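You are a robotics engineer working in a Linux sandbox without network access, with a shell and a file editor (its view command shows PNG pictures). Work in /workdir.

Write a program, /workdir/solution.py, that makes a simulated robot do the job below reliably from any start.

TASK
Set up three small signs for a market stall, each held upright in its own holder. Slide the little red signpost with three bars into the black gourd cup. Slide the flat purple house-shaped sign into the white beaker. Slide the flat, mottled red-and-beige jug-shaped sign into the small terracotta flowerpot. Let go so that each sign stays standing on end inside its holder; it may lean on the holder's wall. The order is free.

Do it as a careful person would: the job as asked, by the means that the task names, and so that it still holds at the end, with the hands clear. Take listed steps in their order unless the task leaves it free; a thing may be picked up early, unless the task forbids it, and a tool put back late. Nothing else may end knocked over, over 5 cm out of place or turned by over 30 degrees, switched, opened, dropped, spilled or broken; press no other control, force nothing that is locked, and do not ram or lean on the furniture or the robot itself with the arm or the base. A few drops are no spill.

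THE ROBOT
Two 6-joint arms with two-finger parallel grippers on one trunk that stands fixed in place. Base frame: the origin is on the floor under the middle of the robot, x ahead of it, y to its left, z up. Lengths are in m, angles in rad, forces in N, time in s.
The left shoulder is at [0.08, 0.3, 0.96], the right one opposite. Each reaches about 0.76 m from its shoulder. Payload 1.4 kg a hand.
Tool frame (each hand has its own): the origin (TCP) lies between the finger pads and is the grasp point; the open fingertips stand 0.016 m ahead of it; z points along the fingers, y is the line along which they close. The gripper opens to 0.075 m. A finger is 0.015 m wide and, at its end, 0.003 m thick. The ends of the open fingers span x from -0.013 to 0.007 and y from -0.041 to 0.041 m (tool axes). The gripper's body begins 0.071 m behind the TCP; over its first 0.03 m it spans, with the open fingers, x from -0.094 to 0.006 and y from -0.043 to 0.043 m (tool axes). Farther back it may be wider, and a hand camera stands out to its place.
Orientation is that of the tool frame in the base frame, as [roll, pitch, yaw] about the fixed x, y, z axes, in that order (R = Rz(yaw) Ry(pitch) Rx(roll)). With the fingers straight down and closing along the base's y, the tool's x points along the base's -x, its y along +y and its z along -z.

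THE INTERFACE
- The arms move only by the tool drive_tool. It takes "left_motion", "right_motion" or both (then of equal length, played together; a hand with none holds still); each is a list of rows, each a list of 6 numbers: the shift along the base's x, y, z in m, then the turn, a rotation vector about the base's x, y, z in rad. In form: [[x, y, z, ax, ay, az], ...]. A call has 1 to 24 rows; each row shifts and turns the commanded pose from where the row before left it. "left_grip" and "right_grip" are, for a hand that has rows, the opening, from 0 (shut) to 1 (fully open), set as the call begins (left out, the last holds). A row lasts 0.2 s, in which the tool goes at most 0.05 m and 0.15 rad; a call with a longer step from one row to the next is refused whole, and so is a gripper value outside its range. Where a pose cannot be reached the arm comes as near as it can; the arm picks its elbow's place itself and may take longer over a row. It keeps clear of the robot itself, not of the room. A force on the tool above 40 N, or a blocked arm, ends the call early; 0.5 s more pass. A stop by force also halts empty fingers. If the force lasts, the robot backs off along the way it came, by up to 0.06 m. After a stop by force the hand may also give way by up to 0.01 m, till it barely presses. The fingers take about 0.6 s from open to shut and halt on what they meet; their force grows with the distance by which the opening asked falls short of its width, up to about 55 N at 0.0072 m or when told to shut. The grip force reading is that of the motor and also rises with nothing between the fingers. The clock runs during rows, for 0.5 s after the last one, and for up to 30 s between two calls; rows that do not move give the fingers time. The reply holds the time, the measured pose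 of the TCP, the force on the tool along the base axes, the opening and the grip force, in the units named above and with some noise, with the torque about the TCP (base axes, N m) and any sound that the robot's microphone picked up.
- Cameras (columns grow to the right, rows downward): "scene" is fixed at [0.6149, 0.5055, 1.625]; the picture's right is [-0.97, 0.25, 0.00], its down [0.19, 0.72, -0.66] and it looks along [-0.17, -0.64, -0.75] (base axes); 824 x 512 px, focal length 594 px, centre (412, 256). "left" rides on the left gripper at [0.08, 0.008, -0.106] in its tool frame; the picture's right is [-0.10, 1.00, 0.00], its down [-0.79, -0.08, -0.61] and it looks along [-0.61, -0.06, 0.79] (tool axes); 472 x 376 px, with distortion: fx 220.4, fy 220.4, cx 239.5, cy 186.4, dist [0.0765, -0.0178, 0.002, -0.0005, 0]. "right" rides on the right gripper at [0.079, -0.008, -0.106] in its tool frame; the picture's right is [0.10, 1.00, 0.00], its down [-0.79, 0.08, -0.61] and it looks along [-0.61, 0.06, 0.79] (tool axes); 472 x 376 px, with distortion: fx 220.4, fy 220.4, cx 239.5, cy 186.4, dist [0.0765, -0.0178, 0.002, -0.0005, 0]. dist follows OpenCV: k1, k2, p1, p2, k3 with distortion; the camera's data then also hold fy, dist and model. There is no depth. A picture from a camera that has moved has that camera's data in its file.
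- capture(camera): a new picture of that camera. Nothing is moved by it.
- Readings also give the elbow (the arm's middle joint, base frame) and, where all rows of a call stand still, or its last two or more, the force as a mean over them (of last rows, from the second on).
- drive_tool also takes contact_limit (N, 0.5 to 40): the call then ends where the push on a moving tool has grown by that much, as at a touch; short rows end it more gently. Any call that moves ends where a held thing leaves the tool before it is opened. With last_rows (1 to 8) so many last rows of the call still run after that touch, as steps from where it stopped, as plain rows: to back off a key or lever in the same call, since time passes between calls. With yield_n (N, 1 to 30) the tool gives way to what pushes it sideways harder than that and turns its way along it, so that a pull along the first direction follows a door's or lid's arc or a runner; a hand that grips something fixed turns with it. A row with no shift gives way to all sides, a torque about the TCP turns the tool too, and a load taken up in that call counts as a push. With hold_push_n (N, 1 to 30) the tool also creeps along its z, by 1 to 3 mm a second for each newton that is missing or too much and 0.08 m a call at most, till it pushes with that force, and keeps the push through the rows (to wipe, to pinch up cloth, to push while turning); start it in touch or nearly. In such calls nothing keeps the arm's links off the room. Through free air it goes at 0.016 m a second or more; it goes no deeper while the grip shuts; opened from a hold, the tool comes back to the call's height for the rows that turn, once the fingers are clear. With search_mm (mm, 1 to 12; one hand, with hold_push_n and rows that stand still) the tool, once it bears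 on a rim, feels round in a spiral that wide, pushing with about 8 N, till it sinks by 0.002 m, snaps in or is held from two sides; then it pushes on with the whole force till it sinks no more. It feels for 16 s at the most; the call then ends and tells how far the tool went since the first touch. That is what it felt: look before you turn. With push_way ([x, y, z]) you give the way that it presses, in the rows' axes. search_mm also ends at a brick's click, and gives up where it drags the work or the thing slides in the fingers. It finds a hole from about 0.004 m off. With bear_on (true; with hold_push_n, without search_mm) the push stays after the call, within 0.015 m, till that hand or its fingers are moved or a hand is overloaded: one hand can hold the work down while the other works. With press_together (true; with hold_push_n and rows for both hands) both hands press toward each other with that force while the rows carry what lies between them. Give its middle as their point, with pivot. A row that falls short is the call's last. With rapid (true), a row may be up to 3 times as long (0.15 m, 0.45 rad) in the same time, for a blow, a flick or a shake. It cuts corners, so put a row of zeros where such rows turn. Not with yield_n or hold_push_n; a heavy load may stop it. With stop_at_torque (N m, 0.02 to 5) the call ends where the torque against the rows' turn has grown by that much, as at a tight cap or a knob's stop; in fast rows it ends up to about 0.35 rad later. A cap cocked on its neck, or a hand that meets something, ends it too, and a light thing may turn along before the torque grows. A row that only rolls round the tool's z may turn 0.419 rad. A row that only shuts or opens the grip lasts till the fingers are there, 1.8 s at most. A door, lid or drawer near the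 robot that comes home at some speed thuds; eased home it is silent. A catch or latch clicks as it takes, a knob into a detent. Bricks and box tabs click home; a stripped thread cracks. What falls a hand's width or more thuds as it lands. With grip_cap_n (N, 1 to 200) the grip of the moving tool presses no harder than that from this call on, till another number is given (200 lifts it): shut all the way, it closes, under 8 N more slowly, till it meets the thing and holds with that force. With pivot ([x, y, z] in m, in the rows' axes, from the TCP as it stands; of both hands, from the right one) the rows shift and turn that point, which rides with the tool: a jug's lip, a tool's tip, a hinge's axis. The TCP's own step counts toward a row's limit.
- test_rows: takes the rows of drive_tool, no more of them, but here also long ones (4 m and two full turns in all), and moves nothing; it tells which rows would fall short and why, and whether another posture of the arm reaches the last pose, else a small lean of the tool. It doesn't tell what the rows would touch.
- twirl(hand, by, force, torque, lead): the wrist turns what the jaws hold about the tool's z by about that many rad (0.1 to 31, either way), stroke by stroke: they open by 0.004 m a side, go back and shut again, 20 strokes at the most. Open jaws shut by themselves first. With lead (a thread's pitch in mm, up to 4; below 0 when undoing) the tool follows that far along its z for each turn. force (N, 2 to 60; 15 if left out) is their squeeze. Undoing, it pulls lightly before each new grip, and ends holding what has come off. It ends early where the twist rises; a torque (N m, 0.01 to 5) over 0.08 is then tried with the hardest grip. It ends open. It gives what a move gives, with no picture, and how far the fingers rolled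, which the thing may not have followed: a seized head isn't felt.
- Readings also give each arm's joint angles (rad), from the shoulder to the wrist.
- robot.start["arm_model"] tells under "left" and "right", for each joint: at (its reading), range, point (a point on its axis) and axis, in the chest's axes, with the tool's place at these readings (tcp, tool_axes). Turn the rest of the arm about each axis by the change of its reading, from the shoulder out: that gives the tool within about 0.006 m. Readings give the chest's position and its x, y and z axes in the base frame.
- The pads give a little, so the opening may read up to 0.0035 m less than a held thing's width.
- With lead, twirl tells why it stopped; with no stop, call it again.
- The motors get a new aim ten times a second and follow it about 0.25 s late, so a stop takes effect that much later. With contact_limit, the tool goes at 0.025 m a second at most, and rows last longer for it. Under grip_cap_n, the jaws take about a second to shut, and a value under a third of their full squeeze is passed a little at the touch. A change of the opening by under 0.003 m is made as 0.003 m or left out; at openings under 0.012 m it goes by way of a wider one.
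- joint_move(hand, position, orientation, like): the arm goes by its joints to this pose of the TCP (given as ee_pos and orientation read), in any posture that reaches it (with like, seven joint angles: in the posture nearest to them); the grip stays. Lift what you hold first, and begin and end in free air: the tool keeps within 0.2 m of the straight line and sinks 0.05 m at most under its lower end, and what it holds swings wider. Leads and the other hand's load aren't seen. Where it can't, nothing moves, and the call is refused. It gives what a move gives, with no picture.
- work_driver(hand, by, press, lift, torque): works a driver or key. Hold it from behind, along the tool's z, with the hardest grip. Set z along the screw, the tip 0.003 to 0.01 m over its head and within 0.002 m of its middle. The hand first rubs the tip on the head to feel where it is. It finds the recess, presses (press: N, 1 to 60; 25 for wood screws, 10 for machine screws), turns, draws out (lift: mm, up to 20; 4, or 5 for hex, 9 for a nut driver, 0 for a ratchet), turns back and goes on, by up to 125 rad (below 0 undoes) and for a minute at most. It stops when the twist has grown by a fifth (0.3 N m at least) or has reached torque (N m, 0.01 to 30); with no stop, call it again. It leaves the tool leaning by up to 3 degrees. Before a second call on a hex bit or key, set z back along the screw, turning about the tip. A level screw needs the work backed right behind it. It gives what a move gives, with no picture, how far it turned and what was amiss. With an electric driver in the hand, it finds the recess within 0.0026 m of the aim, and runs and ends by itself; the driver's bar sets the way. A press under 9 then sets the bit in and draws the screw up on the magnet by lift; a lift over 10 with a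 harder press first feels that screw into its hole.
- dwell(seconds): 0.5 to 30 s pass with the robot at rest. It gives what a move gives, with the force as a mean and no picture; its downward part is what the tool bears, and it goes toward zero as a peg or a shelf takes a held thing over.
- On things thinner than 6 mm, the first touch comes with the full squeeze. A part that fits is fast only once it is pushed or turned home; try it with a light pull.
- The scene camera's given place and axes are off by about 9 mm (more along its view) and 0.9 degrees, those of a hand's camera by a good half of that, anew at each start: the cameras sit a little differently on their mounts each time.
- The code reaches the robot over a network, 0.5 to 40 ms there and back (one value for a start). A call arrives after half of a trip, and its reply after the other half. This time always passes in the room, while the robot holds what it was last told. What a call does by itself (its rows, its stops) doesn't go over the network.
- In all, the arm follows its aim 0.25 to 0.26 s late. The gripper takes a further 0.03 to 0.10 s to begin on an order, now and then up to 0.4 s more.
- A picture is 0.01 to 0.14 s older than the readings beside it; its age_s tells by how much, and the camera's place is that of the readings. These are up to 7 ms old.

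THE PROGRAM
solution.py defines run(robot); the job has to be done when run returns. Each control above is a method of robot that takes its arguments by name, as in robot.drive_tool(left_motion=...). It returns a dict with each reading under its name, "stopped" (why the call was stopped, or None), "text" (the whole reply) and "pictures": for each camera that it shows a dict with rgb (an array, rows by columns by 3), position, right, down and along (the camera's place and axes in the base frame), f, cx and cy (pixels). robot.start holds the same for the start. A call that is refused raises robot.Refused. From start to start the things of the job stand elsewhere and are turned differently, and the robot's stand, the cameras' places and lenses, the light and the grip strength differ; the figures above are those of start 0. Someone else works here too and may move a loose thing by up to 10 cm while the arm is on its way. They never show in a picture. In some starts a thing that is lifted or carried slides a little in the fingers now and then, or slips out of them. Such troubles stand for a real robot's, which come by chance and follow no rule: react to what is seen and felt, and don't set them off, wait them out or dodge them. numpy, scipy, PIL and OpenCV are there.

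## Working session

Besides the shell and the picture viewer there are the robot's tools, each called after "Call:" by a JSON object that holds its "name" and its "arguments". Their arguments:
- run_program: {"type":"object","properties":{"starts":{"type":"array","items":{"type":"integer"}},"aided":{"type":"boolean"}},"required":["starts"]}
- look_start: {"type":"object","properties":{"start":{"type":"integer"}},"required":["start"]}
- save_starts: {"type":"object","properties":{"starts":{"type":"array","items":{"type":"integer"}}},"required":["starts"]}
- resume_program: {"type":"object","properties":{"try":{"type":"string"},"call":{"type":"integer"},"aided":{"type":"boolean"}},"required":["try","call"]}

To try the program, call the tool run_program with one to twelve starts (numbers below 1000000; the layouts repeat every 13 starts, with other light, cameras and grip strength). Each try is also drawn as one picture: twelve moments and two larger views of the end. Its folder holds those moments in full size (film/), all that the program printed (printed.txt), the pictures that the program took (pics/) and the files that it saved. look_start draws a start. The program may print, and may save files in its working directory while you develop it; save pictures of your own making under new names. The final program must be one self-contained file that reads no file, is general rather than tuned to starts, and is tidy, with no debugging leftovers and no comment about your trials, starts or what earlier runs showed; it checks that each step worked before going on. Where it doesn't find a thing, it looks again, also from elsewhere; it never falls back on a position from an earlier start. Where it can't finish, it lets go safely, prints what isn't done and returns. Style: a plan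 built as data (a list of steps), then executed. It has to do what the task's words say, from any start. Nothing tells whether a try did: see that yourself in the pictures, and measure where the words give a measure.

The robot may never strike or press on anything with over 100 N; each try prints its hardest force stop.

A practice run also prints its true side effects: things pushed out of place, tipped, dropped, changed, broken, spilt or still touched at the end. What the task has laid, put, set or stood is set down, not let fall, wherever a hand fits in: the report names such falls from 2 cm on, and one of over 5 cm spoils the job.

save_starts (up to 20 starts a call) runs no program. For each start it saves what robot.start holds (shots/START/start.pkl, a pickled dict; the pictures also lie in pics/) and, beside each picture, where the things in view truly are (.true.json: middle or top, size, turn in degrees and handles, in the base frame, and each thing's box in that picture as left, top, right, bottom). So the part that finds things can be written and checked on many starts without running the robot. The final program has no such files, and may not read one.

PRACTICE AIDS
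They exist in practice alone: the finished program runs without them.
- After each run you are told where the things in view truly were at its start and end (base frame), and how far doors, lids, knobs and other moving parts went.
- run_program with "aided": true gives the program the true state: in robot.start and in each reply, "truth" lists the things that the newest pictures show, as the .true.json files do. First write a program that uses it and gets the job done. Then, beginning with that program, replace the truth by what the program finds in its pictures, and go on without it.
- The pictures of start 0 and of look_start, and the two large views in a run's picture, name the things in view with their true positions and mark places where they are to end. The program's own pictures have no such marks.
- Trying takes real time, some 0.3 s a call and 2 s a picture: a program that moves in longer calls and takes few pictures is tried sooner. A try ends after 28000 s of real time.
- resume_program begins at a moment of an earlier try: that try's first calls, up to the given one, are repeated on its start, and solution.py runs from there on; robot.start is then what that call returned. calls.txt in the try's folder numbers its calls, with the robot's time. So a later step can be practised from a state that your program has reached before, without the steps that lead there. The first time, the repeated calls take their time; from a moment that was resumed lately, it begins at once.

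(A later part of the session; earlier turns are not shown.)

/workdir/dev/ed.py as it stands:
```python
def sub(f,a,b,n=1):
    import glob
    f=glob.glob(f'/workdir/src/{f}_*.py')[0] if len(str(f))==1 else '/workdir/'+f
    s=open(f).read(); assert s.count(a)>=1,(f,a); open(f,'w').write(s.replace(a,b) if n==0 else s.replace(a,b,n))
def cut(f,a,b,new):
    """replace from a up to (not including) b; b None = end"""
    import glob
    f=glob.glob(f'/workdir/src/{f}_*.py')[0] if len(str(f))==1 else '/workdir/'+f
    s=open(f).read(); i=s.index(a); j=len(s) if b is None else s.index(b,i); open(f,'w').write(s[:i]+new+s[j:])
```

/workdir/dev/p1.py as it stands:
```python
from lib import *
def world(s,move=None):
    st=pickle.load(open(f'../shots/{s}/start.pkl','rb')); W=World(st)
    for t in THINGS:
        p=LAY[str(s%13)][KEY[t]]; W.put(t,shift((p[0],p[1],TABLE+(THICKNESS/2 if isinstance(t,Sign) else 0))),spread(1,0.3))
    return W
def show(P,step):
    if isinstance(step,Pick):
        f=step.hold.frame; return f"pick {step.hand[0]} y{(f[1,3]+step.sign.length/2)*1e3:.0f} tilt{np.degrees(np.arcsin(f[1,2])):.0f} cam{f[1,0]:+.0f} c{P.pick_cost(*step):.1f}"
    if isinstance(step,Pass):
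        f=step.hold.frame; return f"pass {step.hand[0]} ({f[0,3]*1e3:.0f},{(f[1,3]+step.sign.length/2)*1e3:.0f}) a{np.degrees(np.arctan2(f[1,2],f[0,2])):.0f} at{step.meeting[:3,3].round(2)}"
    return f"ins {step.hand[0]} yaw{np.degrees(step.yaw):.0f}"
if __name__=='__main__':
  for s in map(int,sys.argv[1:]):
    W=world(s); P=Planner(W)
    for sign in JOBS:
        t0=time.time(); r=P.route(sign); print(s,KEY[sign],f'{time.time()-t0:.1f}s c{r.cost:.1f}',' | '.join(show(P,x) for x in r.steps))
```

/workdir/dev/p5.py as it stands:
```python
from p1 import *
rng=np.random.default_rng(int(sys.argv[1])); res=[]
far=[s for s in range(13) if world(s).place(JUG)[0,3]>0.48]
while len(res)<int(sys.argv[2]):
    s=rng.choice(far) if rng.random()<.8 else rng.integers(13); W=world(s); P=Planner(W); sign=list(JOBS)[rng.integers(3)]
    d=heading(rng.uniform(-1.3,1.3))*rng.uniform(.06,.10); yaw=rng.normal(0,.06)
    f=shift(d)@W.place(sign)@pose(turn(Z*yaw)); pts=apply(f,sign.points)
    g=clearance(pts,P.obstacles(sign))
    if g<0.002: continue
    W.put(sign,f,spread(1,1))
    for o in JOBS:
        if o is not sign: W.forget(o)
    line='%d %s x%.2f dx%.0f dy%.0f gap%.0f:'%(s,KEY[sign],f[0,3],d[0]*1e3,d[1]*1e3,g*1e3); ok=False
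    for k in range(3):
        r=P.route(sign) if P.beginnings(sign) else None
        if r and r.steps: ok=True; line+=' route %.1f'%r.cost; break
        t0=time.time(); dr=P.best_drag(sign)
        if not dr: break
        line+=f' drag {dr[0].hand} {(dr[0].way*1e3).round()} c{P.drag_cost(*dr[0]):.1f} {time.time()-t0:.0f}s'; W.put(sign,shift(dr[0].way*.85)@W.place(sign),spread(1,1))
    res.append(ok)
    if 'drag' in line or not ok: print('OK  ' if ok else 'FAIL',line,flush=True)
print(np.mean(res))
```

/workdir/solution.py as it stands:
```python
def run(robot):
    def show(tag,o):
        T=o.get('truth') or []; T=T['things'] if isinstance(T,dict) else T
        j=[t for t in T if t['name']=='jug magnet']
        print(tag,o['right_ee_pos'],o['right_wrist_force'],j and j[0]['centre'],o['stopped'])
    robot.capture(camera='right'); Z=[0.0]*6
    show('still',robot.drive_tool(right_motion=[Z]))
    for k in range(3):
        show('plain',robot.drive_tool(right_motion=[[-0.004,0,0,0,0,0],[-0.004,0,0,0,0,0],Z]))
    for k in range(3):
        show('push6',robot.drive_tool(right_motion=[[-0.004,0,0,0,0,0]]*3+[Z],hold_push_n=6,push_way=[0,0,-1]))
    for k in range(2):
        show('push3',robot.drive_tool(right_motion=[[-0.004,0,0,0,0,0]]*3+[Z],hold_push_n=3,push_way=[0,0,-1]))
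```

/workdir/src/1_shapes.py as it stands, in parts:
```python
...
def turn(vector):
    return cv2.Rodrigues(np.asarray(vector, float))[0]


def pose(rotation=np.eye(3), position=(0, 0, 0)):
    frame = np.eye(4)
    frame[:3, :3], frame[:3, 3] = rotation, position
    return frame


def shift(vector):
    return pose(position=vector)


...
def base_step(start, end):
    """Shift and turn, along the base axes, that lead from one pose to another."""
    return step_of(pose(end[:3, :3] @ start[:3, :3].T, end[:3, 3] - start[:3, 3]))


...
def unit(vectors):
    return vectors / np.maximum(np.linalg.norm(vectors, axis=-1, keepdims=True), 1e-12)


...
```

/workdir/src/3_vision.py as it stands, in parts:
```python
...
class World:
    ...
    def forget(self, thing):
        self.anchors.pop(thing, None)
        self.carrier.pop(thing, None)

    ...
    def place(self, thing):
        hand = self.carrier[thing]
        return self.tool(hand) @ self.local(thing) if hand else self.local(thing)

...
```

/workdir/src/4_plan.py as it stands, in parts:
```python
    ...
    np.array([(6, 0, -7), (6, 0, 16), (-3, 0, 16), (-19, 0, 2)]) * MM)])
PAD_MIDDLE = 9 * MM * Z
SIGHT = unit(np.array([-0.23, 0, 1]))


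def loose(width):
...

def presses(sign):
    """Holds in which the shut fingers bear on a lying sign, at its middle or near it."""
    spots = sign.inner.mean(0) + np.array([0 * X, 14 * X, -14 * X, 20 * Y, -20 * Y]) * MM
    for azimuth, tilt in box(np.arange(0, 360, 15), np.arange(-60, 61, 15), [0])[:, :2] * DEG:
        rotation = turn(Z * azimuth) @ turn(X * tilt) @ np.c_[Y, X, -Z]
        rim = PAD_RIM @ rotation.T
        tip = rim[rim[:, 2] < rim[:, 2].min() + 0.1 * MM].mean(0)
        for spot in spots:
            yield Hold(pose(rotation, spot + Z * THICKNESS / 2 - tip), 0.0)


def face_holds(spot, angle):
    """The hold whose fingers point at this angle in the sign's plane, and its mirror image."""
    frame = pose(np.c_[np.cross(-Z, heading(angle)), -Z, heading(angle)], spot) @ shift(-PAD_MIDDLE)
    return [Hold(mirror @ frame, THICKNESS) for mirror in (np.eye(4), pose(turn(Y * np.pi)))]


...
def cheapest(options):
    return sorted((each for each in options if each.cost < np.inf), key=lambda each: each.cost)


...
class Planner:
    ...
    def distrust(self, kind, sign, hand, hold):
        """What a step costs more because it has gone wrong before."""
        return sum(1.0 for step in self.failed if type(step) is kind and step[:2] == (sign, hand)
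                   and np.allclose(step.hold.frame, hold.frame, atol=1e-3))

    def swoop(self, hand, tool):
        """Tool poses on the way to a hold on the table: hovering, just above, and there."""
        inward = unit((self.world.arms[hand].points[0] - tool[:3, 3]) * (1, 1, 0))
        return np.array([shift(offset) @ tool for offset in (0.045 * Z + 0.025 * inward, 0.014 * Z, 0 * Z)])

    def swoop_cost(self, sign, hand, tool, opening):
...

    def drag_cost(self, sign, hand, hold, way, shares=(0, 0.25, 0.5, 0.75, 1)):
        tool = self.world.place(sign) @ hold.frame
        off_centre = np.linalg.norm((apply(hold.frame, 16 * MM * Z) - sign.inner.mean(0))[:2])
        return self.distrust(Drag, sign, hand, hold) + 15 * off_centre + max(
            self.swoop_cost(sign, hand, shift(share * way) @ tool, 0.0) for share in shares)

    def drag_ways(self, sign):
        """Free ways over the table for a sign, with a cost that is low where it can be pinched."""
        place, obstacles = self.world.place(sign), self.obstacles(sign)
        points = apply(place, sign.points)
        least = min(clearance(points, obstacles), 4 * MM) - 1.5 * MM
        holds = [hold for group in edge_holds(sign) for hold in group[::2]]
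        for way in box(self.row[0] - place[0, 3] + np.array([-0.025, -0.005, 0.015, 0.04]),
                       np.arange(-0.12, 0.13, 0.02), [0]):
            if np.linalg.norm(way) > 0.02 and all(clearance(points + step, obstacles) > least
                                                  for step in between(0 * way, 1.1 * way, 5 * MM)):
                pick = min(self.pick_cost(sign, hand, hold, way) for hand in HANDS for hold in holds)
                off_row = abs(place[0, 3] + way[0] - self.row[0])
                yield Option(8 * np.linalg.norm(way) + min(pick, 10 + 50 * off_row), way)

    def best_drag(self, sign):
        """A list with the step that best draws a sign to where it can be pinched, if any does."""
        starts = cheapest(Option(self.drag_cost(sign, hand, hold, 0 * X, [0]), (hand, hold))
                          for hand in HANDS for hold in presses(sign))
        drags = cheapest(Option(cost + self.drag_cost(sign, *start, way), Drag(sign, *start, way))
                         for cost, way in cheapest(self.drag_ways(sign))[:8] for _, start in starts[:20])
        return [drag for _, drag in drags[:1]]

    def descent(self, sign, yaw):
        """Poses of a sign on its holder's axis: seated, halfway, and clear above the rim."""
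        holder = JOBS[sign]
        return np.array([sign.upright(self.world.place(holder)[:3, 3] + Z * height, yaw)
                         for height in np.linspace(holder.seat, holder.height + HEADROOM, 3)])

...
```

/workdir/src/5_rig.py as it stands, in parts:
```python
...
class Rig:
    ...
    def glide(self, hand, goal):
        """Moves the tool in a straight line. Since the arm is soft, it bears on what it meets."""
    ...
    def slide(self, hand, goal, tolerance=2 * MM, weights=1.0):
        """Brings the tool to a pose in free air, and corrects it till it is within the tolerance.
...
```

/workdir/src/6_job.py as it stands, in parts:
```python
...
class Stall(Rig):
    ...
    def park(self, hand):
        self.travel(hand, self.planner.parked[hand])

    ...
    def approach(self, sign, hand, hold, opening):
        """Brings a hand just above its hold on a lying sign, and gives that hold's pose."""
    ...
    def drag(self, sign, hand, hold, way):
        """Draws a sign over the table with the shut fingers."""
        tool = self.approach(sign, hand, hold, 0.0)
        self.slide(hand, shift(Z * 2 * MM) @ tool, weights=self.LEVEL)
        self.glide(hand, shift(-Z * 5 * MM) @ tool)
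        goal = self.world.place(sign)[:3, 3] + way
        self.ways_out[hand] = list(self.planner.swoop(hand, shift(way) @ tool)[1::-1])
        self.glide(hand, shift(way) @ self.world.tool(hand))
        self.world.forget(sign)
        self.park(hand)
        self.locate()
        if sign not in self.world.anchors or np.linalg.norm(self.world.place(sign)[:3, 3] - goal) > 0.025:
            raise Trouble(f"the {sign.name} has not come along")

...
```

Call:
{"name": "resume_program", "arguments": {"try": "010_start23", "call": 209, "aided": true}}

```text
start 23: the program ran to its end; ended at 368 s after 10 calls; force stops 0; side effects: none; picture: runs/011_start23/film.png
truly, at the start (base frame, m): signpost magnet middle [0.54, -0.15, 0.863], turned 0.0 degrees; house magnet middle [0.54, -0.277, 0.863], turned 0.0 degrees; jug magnet middle [0.54, -0.018, 0.863], turned 0.0 degrees; wine-stained beaker middle [0.648, -0.342, 0.9], turned -110.0 degrees; mate gourd middle [0.637, -0.149, 0.904], turned -66.0 degrees; seedling pot middle [0.595, 0.078, 0.9], turned 179.0 degrees; walnut middle [0.752, -0.29, 0.879], turned 122.0 degrees; walnut middle [0.751, -0.34, 0.879], turned -65.0 degrees; walnut middle [0.753, -0.39, 0.879], turned 174.0 degrees; cap tin middle [0.778, 0.29, 0.868], turned -90.0 degrees; walnut dish middle [0.778, -0.34, 0.869], turned -90.0 degrees; wine cork middle [0.753, 0.141, 0.885], turned 79.0 degrees; orange half middle [0.774, -0.167, 0.88], turned -10.0 degrees; walnut middle [0.804, -0.29, 0.879], turned -48.0 degrees; walnut middle [0.804, -0.339, 0.879], turned 25.0 degrees; orange tray middle [0.773, -0.12, 0.864], turned -90.0 degrees
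truly, at the end (base frame, m): signpost magnet middle [0.635, -0.15, 0.909], turned 2.0 degrees; mate gourd top [0.637, -0.149, 0.864], turned -66.0 degrees; house magnet middle [0.648, -0.343, 0.907], turned -1.0 degrees; stained cup top [0.648, -0.342, 0.864], turned -110.0 degrees; jug magnet middle [0.628, -0.046, 0.863], turned 2.0 degrees; small pot top [0.595, 0.078, 0.865], turned 179.0 degrees; mate gourd middle [0.637, -0.149, 0.904], turned -66.0 degrees; seedling pot middle [0.595, 0.078, 0.9], turned 179.0 degrees; wine cork middle [0.754, 0.04, 0.885], turned -10.0 degrees; orange half middle [0.774, -0.075, 0.88], turned 101.0 degrees; orange tray middle [0.773, -0.12, 0.864], turned -90.0 degrees; wine cork middle [0.754, 0.089, 0.885], turned 68.0 degrees; orange half middle [0.774, -0.167, 0.88], turned -10.0 degrees; wine cork middle [0.803, 0.04, 0.885], turned 47.0 degrees; cork tray middle [0.778, 0.09, 0.87], turned -90.0 degrees; wine cork middle [0.753, 0.141, 0.885], turned 79.0 degrees
still [0.6207, -0.0458, 0.8939] [-0.3, 1.1, 2.6] [0.628, -0.046, 0.863] None
plain [0.6207, -0.0431, 0.8945] [6.1, 2.1, 1.5] [0.628, -0.046, 0.863] None
plain [0.612, -0.0431, 0.8945] [8.7, 3.2, 3.0] [0.628, -0.046, 0.863] None
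plain [0.6048, -0.0434, 0.8944] [5.3, 2.2, 1.7] [0.628, -0.046, 0.863] None
push6 [0.5991, -0.04, 0.8934] [5.3, 2.1, 3.1] [0.628, -0.046, 0.863] None
push6 [0.5923, -0.0367, 0.8929] [3.7, 1.7, 5.0] [0.628, -0.046, 0.864] None
push6 [0.5839, -0.0377, 0.8859] [4.9, 1.5, 6.3] [0.628, -0.046, 0.863] None
push3 [0.5796, -0.0374, 0.8861] [8.2, 2.5, 3.7] [0.628, -0.046, 0.863] None
push3 [0.5733, -0.0379, 0.8852] [6.8, 0.9, 5.1] [0.628, -0.046, 0.863] None
```

```bash
cd /workdir/dev; cat > e5.py <<'E'
from ed import *
cut(4,"def presses(sign):","def face_holds",'''def rakes(sign, behind):
    """Holds in which the half-open fingers stand on the table on that side of a lying sign."""
    middle, across = sign.inner.mean(0) - Z * THICKNESS / 2, np.cross(Z, behind)
    rim = np.vstack([points for points, _ in sign.edges]) - middle
    for offset, slant, tilt in box((0, -12, 12), range(-45, 46, 15), (10, 25, 35, 40, 45)) * (MM, DEG, DEG):
        rotation = (turn(Z * (np.arctan2(behind[1], behind[0]) + slant)) @ turn(-Y * tilt)
                    @ np.c_[-X, Y, -Z])
        prongs = box([0], (-RAKE / 2, RAKE / 2), [-THICKNESS / np.cos(tilt)]) @ rotation.T
        ahead = rim[:, None] - prongs - offset * across
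        depth = (ahead @ behind)[np.abs(ahead @ across) < 8 * MM].max(initial=0)
        tip = middle + offset * across + (depth + RAKE_GAP) * behind
        yield Option(40 * abs(offset) + slant ** 2, Hold(pose(rotation, tip - rotation @ FINGERTIP), RAKE))


''')
sub(4,"PAD_MIDDLE = 9 * MM * Z\n","PAD_MIDDLE = 9 * MM * Z\nFINGERTIP = np.array([6, 0, 16]) * MM\nRAKE, RAKE_GAP = 28 * MM, 5 * MM\n")
cut(4,"    def drag_cost(","    def drag_ways(",'''    def drag_cost(self, sign, hand, hold, way):
        tool, worst = self.world.place(sign) @ hold.frame, 0.0
        for share in (0, 1, 0.5, 0.25, 0.75):
            if worst < np.inf:
                worst = max(worst, self.swoop_cost(sign, hand, shift(share * way) @ tool, hold.width))
        return worst + self.distrust(Drag, sign, hand, hold)

''')
cut(4,"        starts = cheapest(Option(self.drag_cost","    def descent(",'''        best = Option(np.inf, [])
        for way_cost, way in cheapest(self.drag_ways(sign)):
            behind = -unit(way) @ self.world.place(sign)[:3, :3]
            for (cost, hold), hand in itertools.product(cheapest(rakes(sign, behind)), HANDS):
                if way_cost + cost + 0.15 < best.cost:
                    cost += way_cost + self.drag_cost(sign, hand, hold, way)
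                    best = Option(cost, [Drag(sign, hand, hold, way)]) if cost < best.cost else best
        return best.choice

''')
sub(4,"and np.allclose(step.hold.frame, hold.frame, atol=1e-3))","and (np.abs(base_step(step.hold.frame, hold.frame)) < np.repeat((4 * MM, 3 * DEG), 3)).all())")
cut(6,'        """Draws a sign over the table with the shut','        self.world.forget(sign)\n        self.park(hand)','''        """Rakes a sign over the table with the fingertips."""
        tool = self.approach(sign, hand, hold, hold.width)
        goal, stroke = self.world.place(sign)[:3, 3] + way, way + RAKE_GAP * unit(way)
        self.slide(hand, shift(Z * 2 * MM) @ tool, weights=self.LEVEL)
        self.glide(hand, shift(-Z * 5 * MM) @ tool)
        self.ways_out[hand] = list(self.planner.swoop(hand, shift(way) @ tool)[1::-1])
        self.glide(hand, shift(stroke) @ self.world.tool(hand))
''')
E
python3 e5.py; sed -i 's/c{P.drag_cost(\*dr\[0\]):.1f}/c{P.drag_cost(*dr[0]):.1f} tilt{np.degrees(np.arccos(-dr[0].hold.frame[2,2])):.0f}/' p5.py; export OMP_NUM_THREADS=1 OPENBLAS_NUM_THREADS=1; timeout 560 python3 p5.py 1 30 > a.log & timeout 560 python3 p5.py 2 30 > b.log; wait; cat a.log b.log
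```

```text
OK   10 post x0.59 dx48 dy48 gap5: drag right [-73. -40.   0.] c0.3 tilt40 2s route 6.5
OK   8 jug x0.58 dx44 dy65 gap17: drag left [-69.  20.   0.] c0.1 tilt40 1s route 6.0
OK   10 house x0.62 dx79 dy51 gap6: drag right [-84.  20.   0.] c0.2 tilt40 2s route 7.2
OK   6 jug x0.55 dx63 dy72 gap19: drag left [-48.  20.   0.] c0.1 tilt35 2s route 6.2
FAIL 10 jug x0.63 dx87 dy31 gap2:
OK   0 house x0.61 dx71 dy33 gap37: drag right [-96.  20.   0.] c0.3 tilt40 2s route 6.5
OK   6 post x0.54 dx46 dy-66 gap14: drag right [-51. -20.   0.] c0.1 tilt35 3s route 3.2
OK   10 jug x0.61 dx66 dy4 gap21: drag right [-71. -20.   0.] c1.7 tilt45 2s route 3.2
OK   0 house x0.61 dx71 dy39 gap30: drag right [-96.  20.   0.] c0.3 tilt40 2s route 6.1
OK   8 jug x0.63 dx91 dy25 gap43: drag left [-76.   0.   0.] c1.2 tilt45 3s route 6.7
OK   3 post x0.54 dx52 dy47 gap3: drag left [-37.   0.   0.] c0.2 tilt40 3s route 3.4
OK   8 jug x0.57 dx25 dy55 gap36: drag left [-50.   0.   0.] c0.1 tilt35 1s route 5.9
OK   0 house x0.60 dx59 dy31 gap42: drag right [-84.   0.   0.] c0.1 tilt40 2s route 6.7
OK   3 post x0.55 dx57 dy-51 gap6: drag right [-62. -20.   0.] c0.2 tilt40 3s route 6.0
OK   6 jug x0.55 dx58 dy45 gap42: drag left [-43.   0.   0.] c0.1 tilt35 1s route 5.8
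OK   6 house x0.53 dx43 dy63 gap8: drag right [-28. -40.   0.] c0.1 tilt35 3s route 8.5
OK   6 jug x0.57 dx79 dy38 gap38: drag left [-64.   0.   0.] c0.1 tilt35 1s route 5.8
OK   0 post x0.57 dx27 dy-57 gap4: drag right [-32.  20.   0.] c0.2 tilt40 2s route 7.5
OK   3 jug x0.55 dx59 dy-41 gap11: drag left [-64.  40.   0.] c0.2 tilt40 2s route 6.4
OK   6 post x0.55 dx63 dy-49 gap16: drag right [-68.   0.   0.] c0.2 tilt40 3s route 3.3
OK   0 house x0.60 dx61 dy60 gap20: drag right [-86. -20.   0.] c0.3 tilt40 2s route 6.6
0.9666666666666667
OK   3 post x0.58 dx85 dy-15 gap9: drag left [-70.   0.   0.] c1.1 tilt45 6s route 4.3
OK   6 house x0.54 dx48 dy77 gap10: drag right [-53. -20.   0.] c0.2 tilt40 3s route 6.2
OK   6 jug x0.57 dx84 dy42 gap33: drag left [-69.   0.   0.] c0.1 tilt35 1s route 5.8
OK   6 house x0.54 dx48 dy80 gap10: drag right [-53. -20.   0.] c0.1 tilt40 2s route 6.3
OK   10 house x0.60 dx59 dy49 gap16: drag right [-64.   0.   0.] c0.1 tilt40 2s route 6.6
OK   6 jug x0.56 dx66 dy50 gap34: drag left [-51.  20.   0.] c0.1 tilt35 1s route 5.9
OK   0 house x0.58 dx44 dy48 gap23: drag right [-69.   0.   0.] c0.1 tilt40 1s route 6.2
OK   0 house x0.61 dx71 dy36 gap34: drag right [-96.  20.   0.] c0.3 tilt40 2s route 6.3
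OK   0 house x0.62 dx81 dy38 gap29: drag right [-106.   20.    0.] c0.7 tilt40 3s route 6.3
OK   0 jug x0.57 dx25 dy62 gap18: drag left [-30.  60.   0.] c0.3 tilt40 3s route 6.1
OK   10 jug x0.62 dx80 dy-32 gap25: drag right [-105.  -40.    0.] c1.6 tilt45 2s route 3.2
OK   3 post x0.54 dx55 dy39 gap11: drag left [-40.   0.   0.] c0.1 tilt40 3s route 3.4
OK   10 jug x0.62 dx81 dy-30 gap26: drag right [-106.  -40.    0.] c1.7 tilt45 2s route 3.0
OK   0 house x0.60 dx63 dy38 gap32: drag right [-68. -20.   0.] c0.2 tilt40 2s route 7.4
OK   0 post x0.59 dx51 dy-77 gap15: drag right [-76.  20.   0.] c0.2 tilt40 2s route 7.3
OK   6 jug x0.57 dx84 dy12 gap14: drag left [-69. -20.   0.] c0.3 tilt40 1s route 5.7
OK   6 jug x0.56 dx66 dy56 gap29: drag left [-51.  20.   0.] c0.1 tilt35 1s route 5.9
OK   6 post x0.55 dx62 dy-67 gap8: drag right [-67. -20.   0.] c0.2 tilt40 3s route 3.5
OK   8 jug x0.59 dx49 dy-48 gap2: drag left [-54. -40.   0.] c0.2 tilt40 2s route 6.5
OK   5 jug x0.51 dx75 dy3 gap21: drag left [-80.   0.   0.] c0.1 tilt40 1s route 3.0
FAIL 10 jug x0.63 dx92 dy17 gap18:
0.9666666666666667
```

```bash
cd /workdir; cat build.sh; wc -l src/*; ./build.sh dev; ls; ls runs* 2>/dev/null | head -50
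```

```text
#!/bin/bash
cd /workdir; cat src/[0-9]_*.py > solution.py; [ "$1" = dev ] && cat dev/hooks.py >> solution.py; python3 -m py_compile solution.py && wc -l solution.py
  294 src/1_shapes.py
  129 src/2_arm.py
  481 src/3_vision.py
  427 src/4_plan.py
  122 src/5_rig.py
  306 src/6_job.py
 1759 total
1851 solution.py
__pycache__
build.sh
dev
pics
runs
shots
solution.py
src
start0
v
002_start0
003_start2
003_start5
003_start6
004_start1
004_start4
005_start7
006_start0
006_start1
006_start3
006_start4
006_start8
006_start9
007_start0
007_start2
007_start3
007_start9
008_start0
009_start23
009_start24
009_start25
009_start31
009_start32
009_start33
010_start23
011_start23
```

```bash
cd /workdir; cat src/1_*.py src/2_*.py
```

```text
"""Stand three flat signs upright in their holders.

A sign is pinched off the table by its edges and passed between the hands until
the hand that reaches its holder has it by the faces, at the top. That hand lowers
it into the holder while the other one watches from the side. One Kalman filter,
fed with outlines fitted to the pictures, keeps the places of the things together
with the errors of the arms' readings and of the cameras' mounts.
"""
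import itertools
from collections import namedtuple
from contextlib import suppress
from functools import partial

import cv2
import numpy as np
from scipy.spatial import ConvexHull
from scipy.spatial.transform import Rotation

MM = 0.001
DEG = np.pi / 180
X, Y, Z = np.eye(3)
HANDS = ("left", "right")
OTHER = {"left": "right", "right": "left"}
TABLE = 0.86
THICKNESS = 7 * MM
FULL_OPENING = 75 * MM


class Trouble(Exception):
    """A step cannot go on as it was planned."""


# ---------------------------------------------------------------- geometry

def turn(vector):
    return cv2.Rodrigues(np.asarray(vector, float))[0]


def pose(rotation=np.eye(3), position=(0, 0, 0)):
    frame = np.eye(4)
    frame[:3, :3], frame[:3, 3] = rotation, position
    return frame


def shift(vector):
    return pose(position=vector)


def nudge(step):
    return pose(turn(step[3:]), step[:3])


def step_of(frame):
    return np.r_[frame[:3, 3], Rotation.from_matrix(frame[:3, :3]).as_rotvec()]


def base_step(start, end):
    """Shift and turn, along the base axes, that lead from one pose to another."""
    return step_of(pose(end[:3, :3] @ start[:3, :3].T, end[:3, 3] - start[:3, 3]))


def apply(frame, points):
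    return np.asarray(points) @ frame[:3, :3].T + frame[:3, 3]


def unit(vectors):
    return vectors / np.maximum(np.linalg.norm(vectors, axis=-1, keepdims=True), 1e-12)


def heading(angle):
    angle = np.asarray(angle, float)
    return np.stack([np.cos(angle), np.sin(angle), 0 * angle], -1)


def box(xs, ys, zs):
    return np.array(list(itertools.product(xs, ys, zs)), float)


def between(start, end, spacing):
    """Evenly spread points on a segment, without its ends."""
    count = max(1, int(np.linalg.norm(end - start) / spacing))
    return start + (end - start) * ((np.arange(count) + 0.5) / count)[:, None]


inverse = np.linalg.inv
CUBE = box((-1, 1), (-1, 1), (-1, 1))
BALL = unit(np.delete(box((-1, 0, 1), (-1, 0, 1), (-1, 0, 1)), 13, axis=0))


class Convex:
    """A convex solid, for tests of clearance and of sight."""

    def __init__(self, corners, spacing=14 * MM):
        hull = ConvexHull(corners)
        normals = np.vstack([hull.equations[:, :3], BALL])
        self.normals = unit(np.unique(normals.round(2), axis=0))
        self.offsets = (corners @ self.normals.T).max(0)
        self.centre = (corners.min(0) + corners.max(0)) / 2
        self.radius = np.linalg.norm(corners - self.centre, axis=1).max()
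        ribs = {tuple(sorted(pair)) for face in hull.simplices
                for pair in itertools.combinations(face, 2)}
        points = np.vstack([corners[hull.vertices]] + [
            between(corners[a], corners[b], spacing) for a, b in sorted(ribs)])
        _, kept = np.unique((points / spacing).round(), axis=0, return_index=True)
        self.points = np.unique(np.vstack([corners[hull.vertices], points[kept]]), axis=0)

    def distance(self, points):
        return (points @ self.normals.T - self.offsets).max(-1)

    def hides(self, points, eye, grown=0.0):
        """Which points cannot be seen from the eye because of this solid."""
        room = self.offsets + grown - points @ self.normals.T
        rate = (eye - points) @ self.normals.T
        crossing = room / np.where(np.abs(rate) < 1e-9, 1e-9, rate)
        enters = np.where(rate < 0, crossing, 0).max(1).clip(0)
        leaves = np.where(rate >= 0, crossing, 1).min(1).clip(None, 1)
        return enters < leaves


def placed(frame, solids):
    """A body is a list of (solid, pose) pairs."""
    return [(solid, frame) for solid in solids]


def cloud(body):
    return np.vstack([apply(frame, solid.points) for solid, frame in body])


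def clearance(points, body, enough=0.06):
    """The least distance from the points to the body, up to what is enough."""
    for solid, frame in body:
        local = (points - frame[:3, 3]) @ frame[:3, :3]
        near = ((local - solid.centre) ** 2).sum(1) < (solid.radius + max(enough, 0)) ** 2
        if near.any():
            enough = min(enough, solid.distance(local[near]).min())
    return enough


# ---------------------------------------------------------------- the things

Colour = namedtuple("Colour", "mean spread")
Outline = namedtuple("Outline", "points tangents weights skin")


def colour(mean, spread):
    """A normal law over log(red/green), log(blue/green) and log brightness."""
    return Colour(np.array(mean, np.float32), np.array(spread, np.float32))


def outline(pieces, skin):
    """Joins (points, tangent, weight) pieces; skin points show the thing's colour."""
    return Outline(np.vstack([p for p, _, _ in pieces]),
                   np.vstack([np.broadcast_to(t, p.shape) for p, t, _ in pieces]),
                   np.concatenate([np.broadcast_to(w, len(p)) for p, _, w in pieces]), skin)


class Sign:
    """A flat, symmetric plate: x across, y from foot to top, z through its faces.

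    Each part is given by the right half of its rim in mm, from below. The edge
    holds are (height, width) pairs; the face holds are (x, y) points. A sign on a
    stem looks much the same turned end for end about its board: that is its twin.
    """
    model_error = 0.2 * MM
    level = TABLE + THICKNESS / 2

    def __init__(self, name, paint, parts, edge_holds, top_holds, low_holds, stem=None):
        self.name, self.paint = name, paint
        self.length = max(y for part in parts for _, y in part) * MM
        self.half_width = max(x for part in parts for x, _ in part) * MM
        self.foot = -Y * self.length / 2
        self.rims = [self._rim(part) for part in parts]
        self.solids = [Convex(np.vstack([rim + Z * THICKNESS / 2, rim - Z * THICKNESS / 2]), 9 * MM)
                       for rim in self.rims]
        self.points = cloud(placed(np.eye(4), self.solids))
        self.edge_holds = [(self._spot(0, y), width * MM) for y, width in edge_holds]
        self.top_holds = [self._spot(*hold) for hold in top_holds]
        self.low_holds = [self._spot(*hold) for hold in low_holds]
        grid = box(np.arange(-42, 43, 6), np.arange(-57, 58, 4), [0]) * MM
        depth = np.array([solid.distance(grid) for solid in self.solids])
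        painted = np.delete(depth, [] if stem is None else stem, axis=0)
        self.inner = grid[painted.min(0) < -2 * MM]
        self.twin = None
        if stem is not None:
            board = np.vstack(np.delete(self.rims, stem, axis=0))
            self.twin, self.board_edge = pose(turn(Z * np.pi), 2 * board.mean(0)), board[:, 1].min() - MM
        self.surround = grid[(depth.min(0) > 4 * MM) & (depth.min(0) < 11 * MM)]
        self.edges = [(between(a, b, 2.5 * MM), unit(b - a)) for rim in self.rims
                      for a, b in zip(rim, np.roll(rim, -1, 0))]
        self.edges = [(points[self._free(points + np.cross(way, Z) * MM)], way)
                      for points, way in self.edges]

    def _spot(self, x, y):
        return np.array([x, y, 0]) * MM + self.foot

    def _rim(self, half):
        return np.array([self._spot(x, y) for x, y in half]
                        + [self._spot(-x, y) for x, y in half[::-1] if x])

    def _free(self, points):
        return np.min([solid.distance(points) for solid in self.solids], axis=0) > 0

    def upright(self, foot, yaw, lean=0.0):
        rotation = turn(Z * yaw) @ turn(X * lean) @ np.c_[X, Z, -Y]
        return pose(rotation, foot - rotation @ self.foot)

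    def outline(self, eye, focal):
        pixel = np.linalg.norm(eye) / focal
        face = Z * np.copysign(THICKNESS / 2, eye[2])
        edge_on = abs(unit(eye)[2]) < 0.2
        pieces, skin = [], [] if edge_on else [self.inner + face]
        for points, way in self.edges:
            if not len(points):
                continue
            sight = unit(eye - points.mean(0))
            flank = sight @ np.cross(way, Z)
            if flank * THICKNESS > 2.5 * pixel:
                pieces += [(points + face, way, 0.7), (points - face, way, 0.7)]
                skin += [points] if edge_on else []
            elif not edge_on:
                inward = 0.5 if flank > 0 else 0.0
                pieces.append((points + face * (1 - inward), way, 1 - inward))
        if edge_on:
            pieces += [(np.vstack(self.rims) + Z * z, Z, 2.0) for z in (-1.5 * MM, 0, 1.5 * MM)]
        return outline(pieces, np.vstack(skin or [self.inner]))


class Holder:
    """A round vessel with its origin on the table, under the middle of its mouth.

    The wall is a list of (radius, height) pairs in mm. The mouth is the inner radius
    at the rim, the seat the height at which its sign's foot comes to rest, and the
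    collar the (radius, height) of a visible ring below the rim.
    """
    model_error = 0.8 * MM
    level, twin = TABLE, None

    def __init__(self, name, paint, wall, mouth, seat, collar=None, wall_trust=1.0):
        self.name, self.paint, self.wall_trust = name, paint, wall_trust
        self.wall = np.array(wall) * MM
        self.radius, self.height = self.wall[-1]
        self.mouth, self.seat = mouth * MM, seat * MM
        self.collar = collar and np.array(collar) * MM
        ring = heading(np.arange(16) * np.pi / 8)
        self.solids = [Convex(np.vstack([r * ring + z * Z for r, z in self.wall]), 20 * MM)]

    def girth(self, heights):
        return np.interp(heights, self.wall[:, 1], self.wall[:, 0])

    def outline(self, eye, focal):
        angles = np.arange(-np.pi, np.pi, np.pi / 40)
        facing = np.arctan2(eye[1], eye[0])
        ring, round_ = heading(facing + angles), heading(facing + angles + np.pi / 2)
        front = np.abs(angles) < 65 * DEG
        lip = np.where(np.abs(angles) < 80 * DEG, self.mouth, self.radius)
        pieces = [(ring * lip[:, None] + Z * self.height, round_, 1.0)]
        if self.collar is not None:
            pieces.append((ring[front] * self.collar[0] + Z * self.collar[1], round_[front], 0.5))
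        for (r0, z0), (r1, z1) in zip(self.wall, self.wall[1:]):
            r, z = between(np.array([r0, z0]), np.array([r1, z1]), 3 * MM).T
            slope = (r1 - r0) / (z1 - z0)
            grazing = (r + slope * (eye[2] - z)) / np.hypot(eye[0], eye[1])
            seen = np.abs(grazing) < 0.8
            trust = 1.0 if z1 == self.height else self.wall_trust
            for side in (-1, 1):
                out = heading(facing + side * np.arccos(grazing[seen]))
                pieces.append((out * r[seen, None] + Z * z[seen, None], unit(out * slope + Z), trust))
        skin = [ring[front][::4] * self.girth(z) + Z * z for z in np.arange(15, 72, 8) * MM]
        return outline(pieces, np.vstack(skin))


WOOD = colour((0.20, -0.25, 4.25), (0.07, 0.07, 0.40))
SIGNPOST = Sign("red signpost", colour((0.74, -0.20, 4.25), (0.19, 0.12, 0.45)),
                [[(26, y), (26, y + 14)] for y in (34, 54, 74)] + [[(3.5, 0), (3.5, 90)]],
                edge_holds=[(41, 52), (61, 52), (81, 52)], top_holds=[(0, 80), (11, 82)],
                low_holds=[(0, 41), (12, 41), (-12, 41)], stem=3)
HOUSE = Sign("purple house sign", colour((0.32, 0.45, 4.40), (0.14, 0.20, 0.45)),
             [[(30, 0), (30, 55), (0, 85)]],
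             edge_holds=[(16, 60), (30, 60), (44, 60)], top_holds=[(0, 70)],
             low_holds=[(0, 13), (14, 13), (-14, 13)])
JUG = Sign("jug sign", colour((0.38, -0.15, 4.65), (0.16, 0.07, 0.33)),
           [[(28, 0), (30, 25), (8, 55)], [(8, 55), (12, 75)]],
           edge_holds=[(23, 60)], top_holds=[(0, 65)],
           low_holds=[(0, 12), (14, 12), (-14, 12)])
GOURD = Holder("black gourd cup", colour((0.24, -0.21, 3.45), (0.15, 0.20, 0.45)),
               [(22, 0), (34, 8), (41, 22), (42, 36), (40, 55), (35, 75), (34.5, 88)],
               mouth=33.5, seat=4, collar=(35, 75), wall_trust=0.25)
BEAKER = Holder("white beaker", colour((0.07, -0.13, 4.65), (0.08, 0.12, 0.48)),
                [(31, 0), (38, 8), (39.5, 20), (40, 80)], mouth=37, seat=5)
POT = Holder("terracotta flowerpot", colour((0.46, -0.30, 4.30), (0.10, 0.12, 0.50)),
             [(30, 0), (41, 61), (43.5, 63), (45, 80)], mouth=40, seat=25)
JOBS = {SIGNPOST: GOURD, HOUSE: BEAKER, JUG: POT}
THINGS = (*JOBS.values(), *JOBS)


# ---------------------------------------------------------------- the arms

def finger(side):
    """A wedge-shaped finger with its pad in the plane y = 0, in the tool frame."""
    tip = box((6, -3), (0, 2), [16])
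    knuckle = np.array([(6, 0, -7), (6, 6, -7), (-25, 0, -7), (-19, 6, -7)])
    root = box((7, -70), (3, 24), [-64])
    slider = box((7, -94), (-35, 24), (-64, -76))
    return [Convex(corners * (MM, side * MM, MM), spacing * MM) for corners, spacing in
            ((np.vstack([tip, knuckle]), 7), (np.vstack([knuckle, root]), 14), (slider, 25))]


FINGERS = {side: finger(side) for side in (-1, 1)}
PALM = [Convex(corners * MM, 22 * MM) for corners in (
    box((7, -94), (-45, 45), (-71, -103)),
    box((-12, -76), (-32, 32), (-103, -190)),
    box((64, 96), (-24, 24), (-92, -124)),
    np.vstack([box([70], (-14, 14), (-102, -118)), box([-15], (-6, 6), (-126, -140))]))]


def hand_body(frame, opening):
    return placed(frame, PALM) + [part for side, solids in FINGERS.items() for part in
                                  placed(frame @ shift(Y * side * opening / 2), solids)]


class Fingers:
    """The outline of a hand's own open fingers, which tells how its camera is mounted."""
    model_error = 0.3 * MM
    paint = twin = None
    LINES = np.array([[(6.4, 1.3, 14.5), (6.6, 4.5, -3.5)], [(6.8, 5.1, -11), (7.1, 20.7, -49)],
                      [(-4.6, -0.7, 13.9), (-15, -0.6, 2.8)], [(-20.2, -0.4, -3.1), (-45.9, 0.9, -34.7)],
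                      [(6.2, -1.4, 8), (6.6, 2.1, -52)]]) * MM

    def outline(self, eye, focal):
        lines = [line * (1, side, 1) + Y * side * FULL_OPENING / 2
                 for line in self.LINES for side in (-1, 1)]
        return outline([(between(a, b, 1.5 * MM), unit(b - a), 1.0) for a, b in lines],
                       np.zeros((0, 3)))


OPEN_FINGERS = Fingers()


class Arm:
    """Forward and closed-form inverse kinematics of one six-joint arm."""
    JOINTS = [0, 1, 3, 4, 5, 6]
    WRIST_AXES = np.c_[-Z, Y, X]

    def __init__(self, start, hand):
        model, chest = start["arm_model"][hand], np.array(start["chest position"])
        self.at, self.limits, points, axes = (
            np.array(model[key], float)[self.JOINTS] for key in ("at", "range", "point", "axis"))
        self.points, self.axes = points + chest, unit(axes)
        self.rest = pose(Rotation.from_matrix(np.transpose(model["tool_axes"])).as_matrix(),
                         chest + model["tcp"])
        yaw_point, roll_point = self.points[4:]
        wrist = roll_point + self.axes[5] * ((yaw_point - roll_point) @ self.axes[5])
        self.wrist = apply(inverse(self.rest), wrist)
        ahead = np.cross(self.axes[1], Z)
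        self.shoulder, elbow, pitch_point, centre = (
            (p - self.points[0]) @ ahead + 1j * p[2] for p in (*self.points[1:4], wrist))
        self.upper, self.fore = elbow - self.shoulder, pitch_point - elbow
        _, self.swing, self.angles = (value[0] for value in self._wrist_of(self.rest[None]))
        self.neck = (centre - pitch_point) * np.exp(1j * self.angles[0])
        self.signs = np.sign([self.axes[0] @ Z, 1, 1, 1, self.axes[4] @ np.cross(
            self.rest[:3, 2], self.axes[3]), self.axes[5] @ self.rest[:3, 2]])
        self.links = [Convex(np.vstack([a + BALL * radius, b + BALL * radius]), 35 * MM)
                      for a, b, radius in ((*self.points[1:3], 0.05), (*self.points[2:4], 0.045),
                                           (*self.points[3:5], 0.048))]

    def _wrist_of(self, tools):
        centre = tools[:, :3, :3] @ self.wrist + tools[:, :3, 3]
        reach = centre - self.points[0]
        swing = np.arctan2(reach[:, 1], reach[:, 0])
        level = Rotation.from_rotvec(-swing[:, None] * Z).as_matrix() @ tools[:, :3, :3]
        m = level @ self.WRIST_AXES.T
        angles = np.c_[np.arctan2(-m[:, 2, 0], m[:, 0, 0]), np.arcsin(m[:, 1, 0].clip(-1, 1)),
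                       np.arctan2(-m[:, 1, 2], m[:, 1, 1])]
        return np.hypot(reach[:, 0], reach[:, 1]) + 1j * centre[:, 2], swing, angles

    def solve(self, tools):
        """Joint angles for a stack of tool poses, and how far (rad) they are from a limit."""
        centre, swing, angles = self._wrist_of(np.reshape(tools, (-1, 4, 4)))
        span = centre - self.neck * np.exp(-1j * angles[:, 0]) - self.shoulder
        a, b = abs(self.upper), abs(self.fore)
        stretch = (abs(span) ** 2 - a * a - b * b) / (2 * a * b)
        bend = np.arccos(stretch.clip(-1, 1))
        upper = np.angle(span) + np.angle(a + b * np.exp(1j * bend))
        upper_dip = np.angle(self.upper) - upper
        fore_dip = np.angle(self.fore) - upper + bend
        turns = angles - self.angles
        joints = self.at + self.signs * np.c_[swing - self.swing, upper_dip, fore_dip - upper_dip,
                                              turns[:, 0] - fore_dip, turns[:, 1:]]
        inside = np.minimum(joints - self.limits[:, 0], self.limits[:, 1] - joints)
        inside[:, 4] -= 0.15
        return joints, np.min([inside.min(1), 0.5 * bend - 0.15, 2.2 - bend], axis=0)

    def frames(self, joints):
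        """How each link has moved from where the model describes it."""
        frames = [np.eye(4)]
        for point, axis, angle in zip(self.points, self.axes, joints - self.at):
            rotation = turn(axis * angle)
            frames.append(frames[-1] @ pose(rotation, point - rotation @ point))
        return frames[1:]

    def tool(self, joints):
        return self.frames(joints)[-1] @ self.rest

    def body(self, joints, opening):
        frames = self.frames(joints)
        return list(zip(self.links, frames[1:4])) + hand_body(frames[-1] @ self.rest, opening)

    def loads(self, joints):
        """The torque of the links' weight on each joint, as a share of a typical one."""
        frames = self.frames(joints)
        pivots = np.array([apply(f, p) for f, p in zip(frames, self.points)])
        axes = np.array([f[:3, :3] @ a for f, a in zip(frames, self.axes)])
        palm = apply(frames[-1] @ self.rest, PALM[0].centre)
        middles = (pivots + np.vstack([pivots[1:], palm])) / 2
        middles[-1] = palm
        masses = np.array([0, 1.5, 1.0, 0.5, 0.4, 0.6])
        levers = np.array([masses[j:] @ (middles[j:] - pivots[j]) for j in range(6)])
        return (np.cross(levers, -Z) * axes).sum(1) / (1, 0.8, 0.6, 0.15, 0.06, 0.02)

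    def play(self, joints):
        """How far friction leaves each joint behind its aim."""
        idle, loaded = np.array([(0.2, 0.1, 0.35, 0.12, 0.25, 0.28), (0, 0.53, 0, 0.27, 0.15, 0)]) * DEG
        return idle + loaded * np.abs(self.loads(joints))
```

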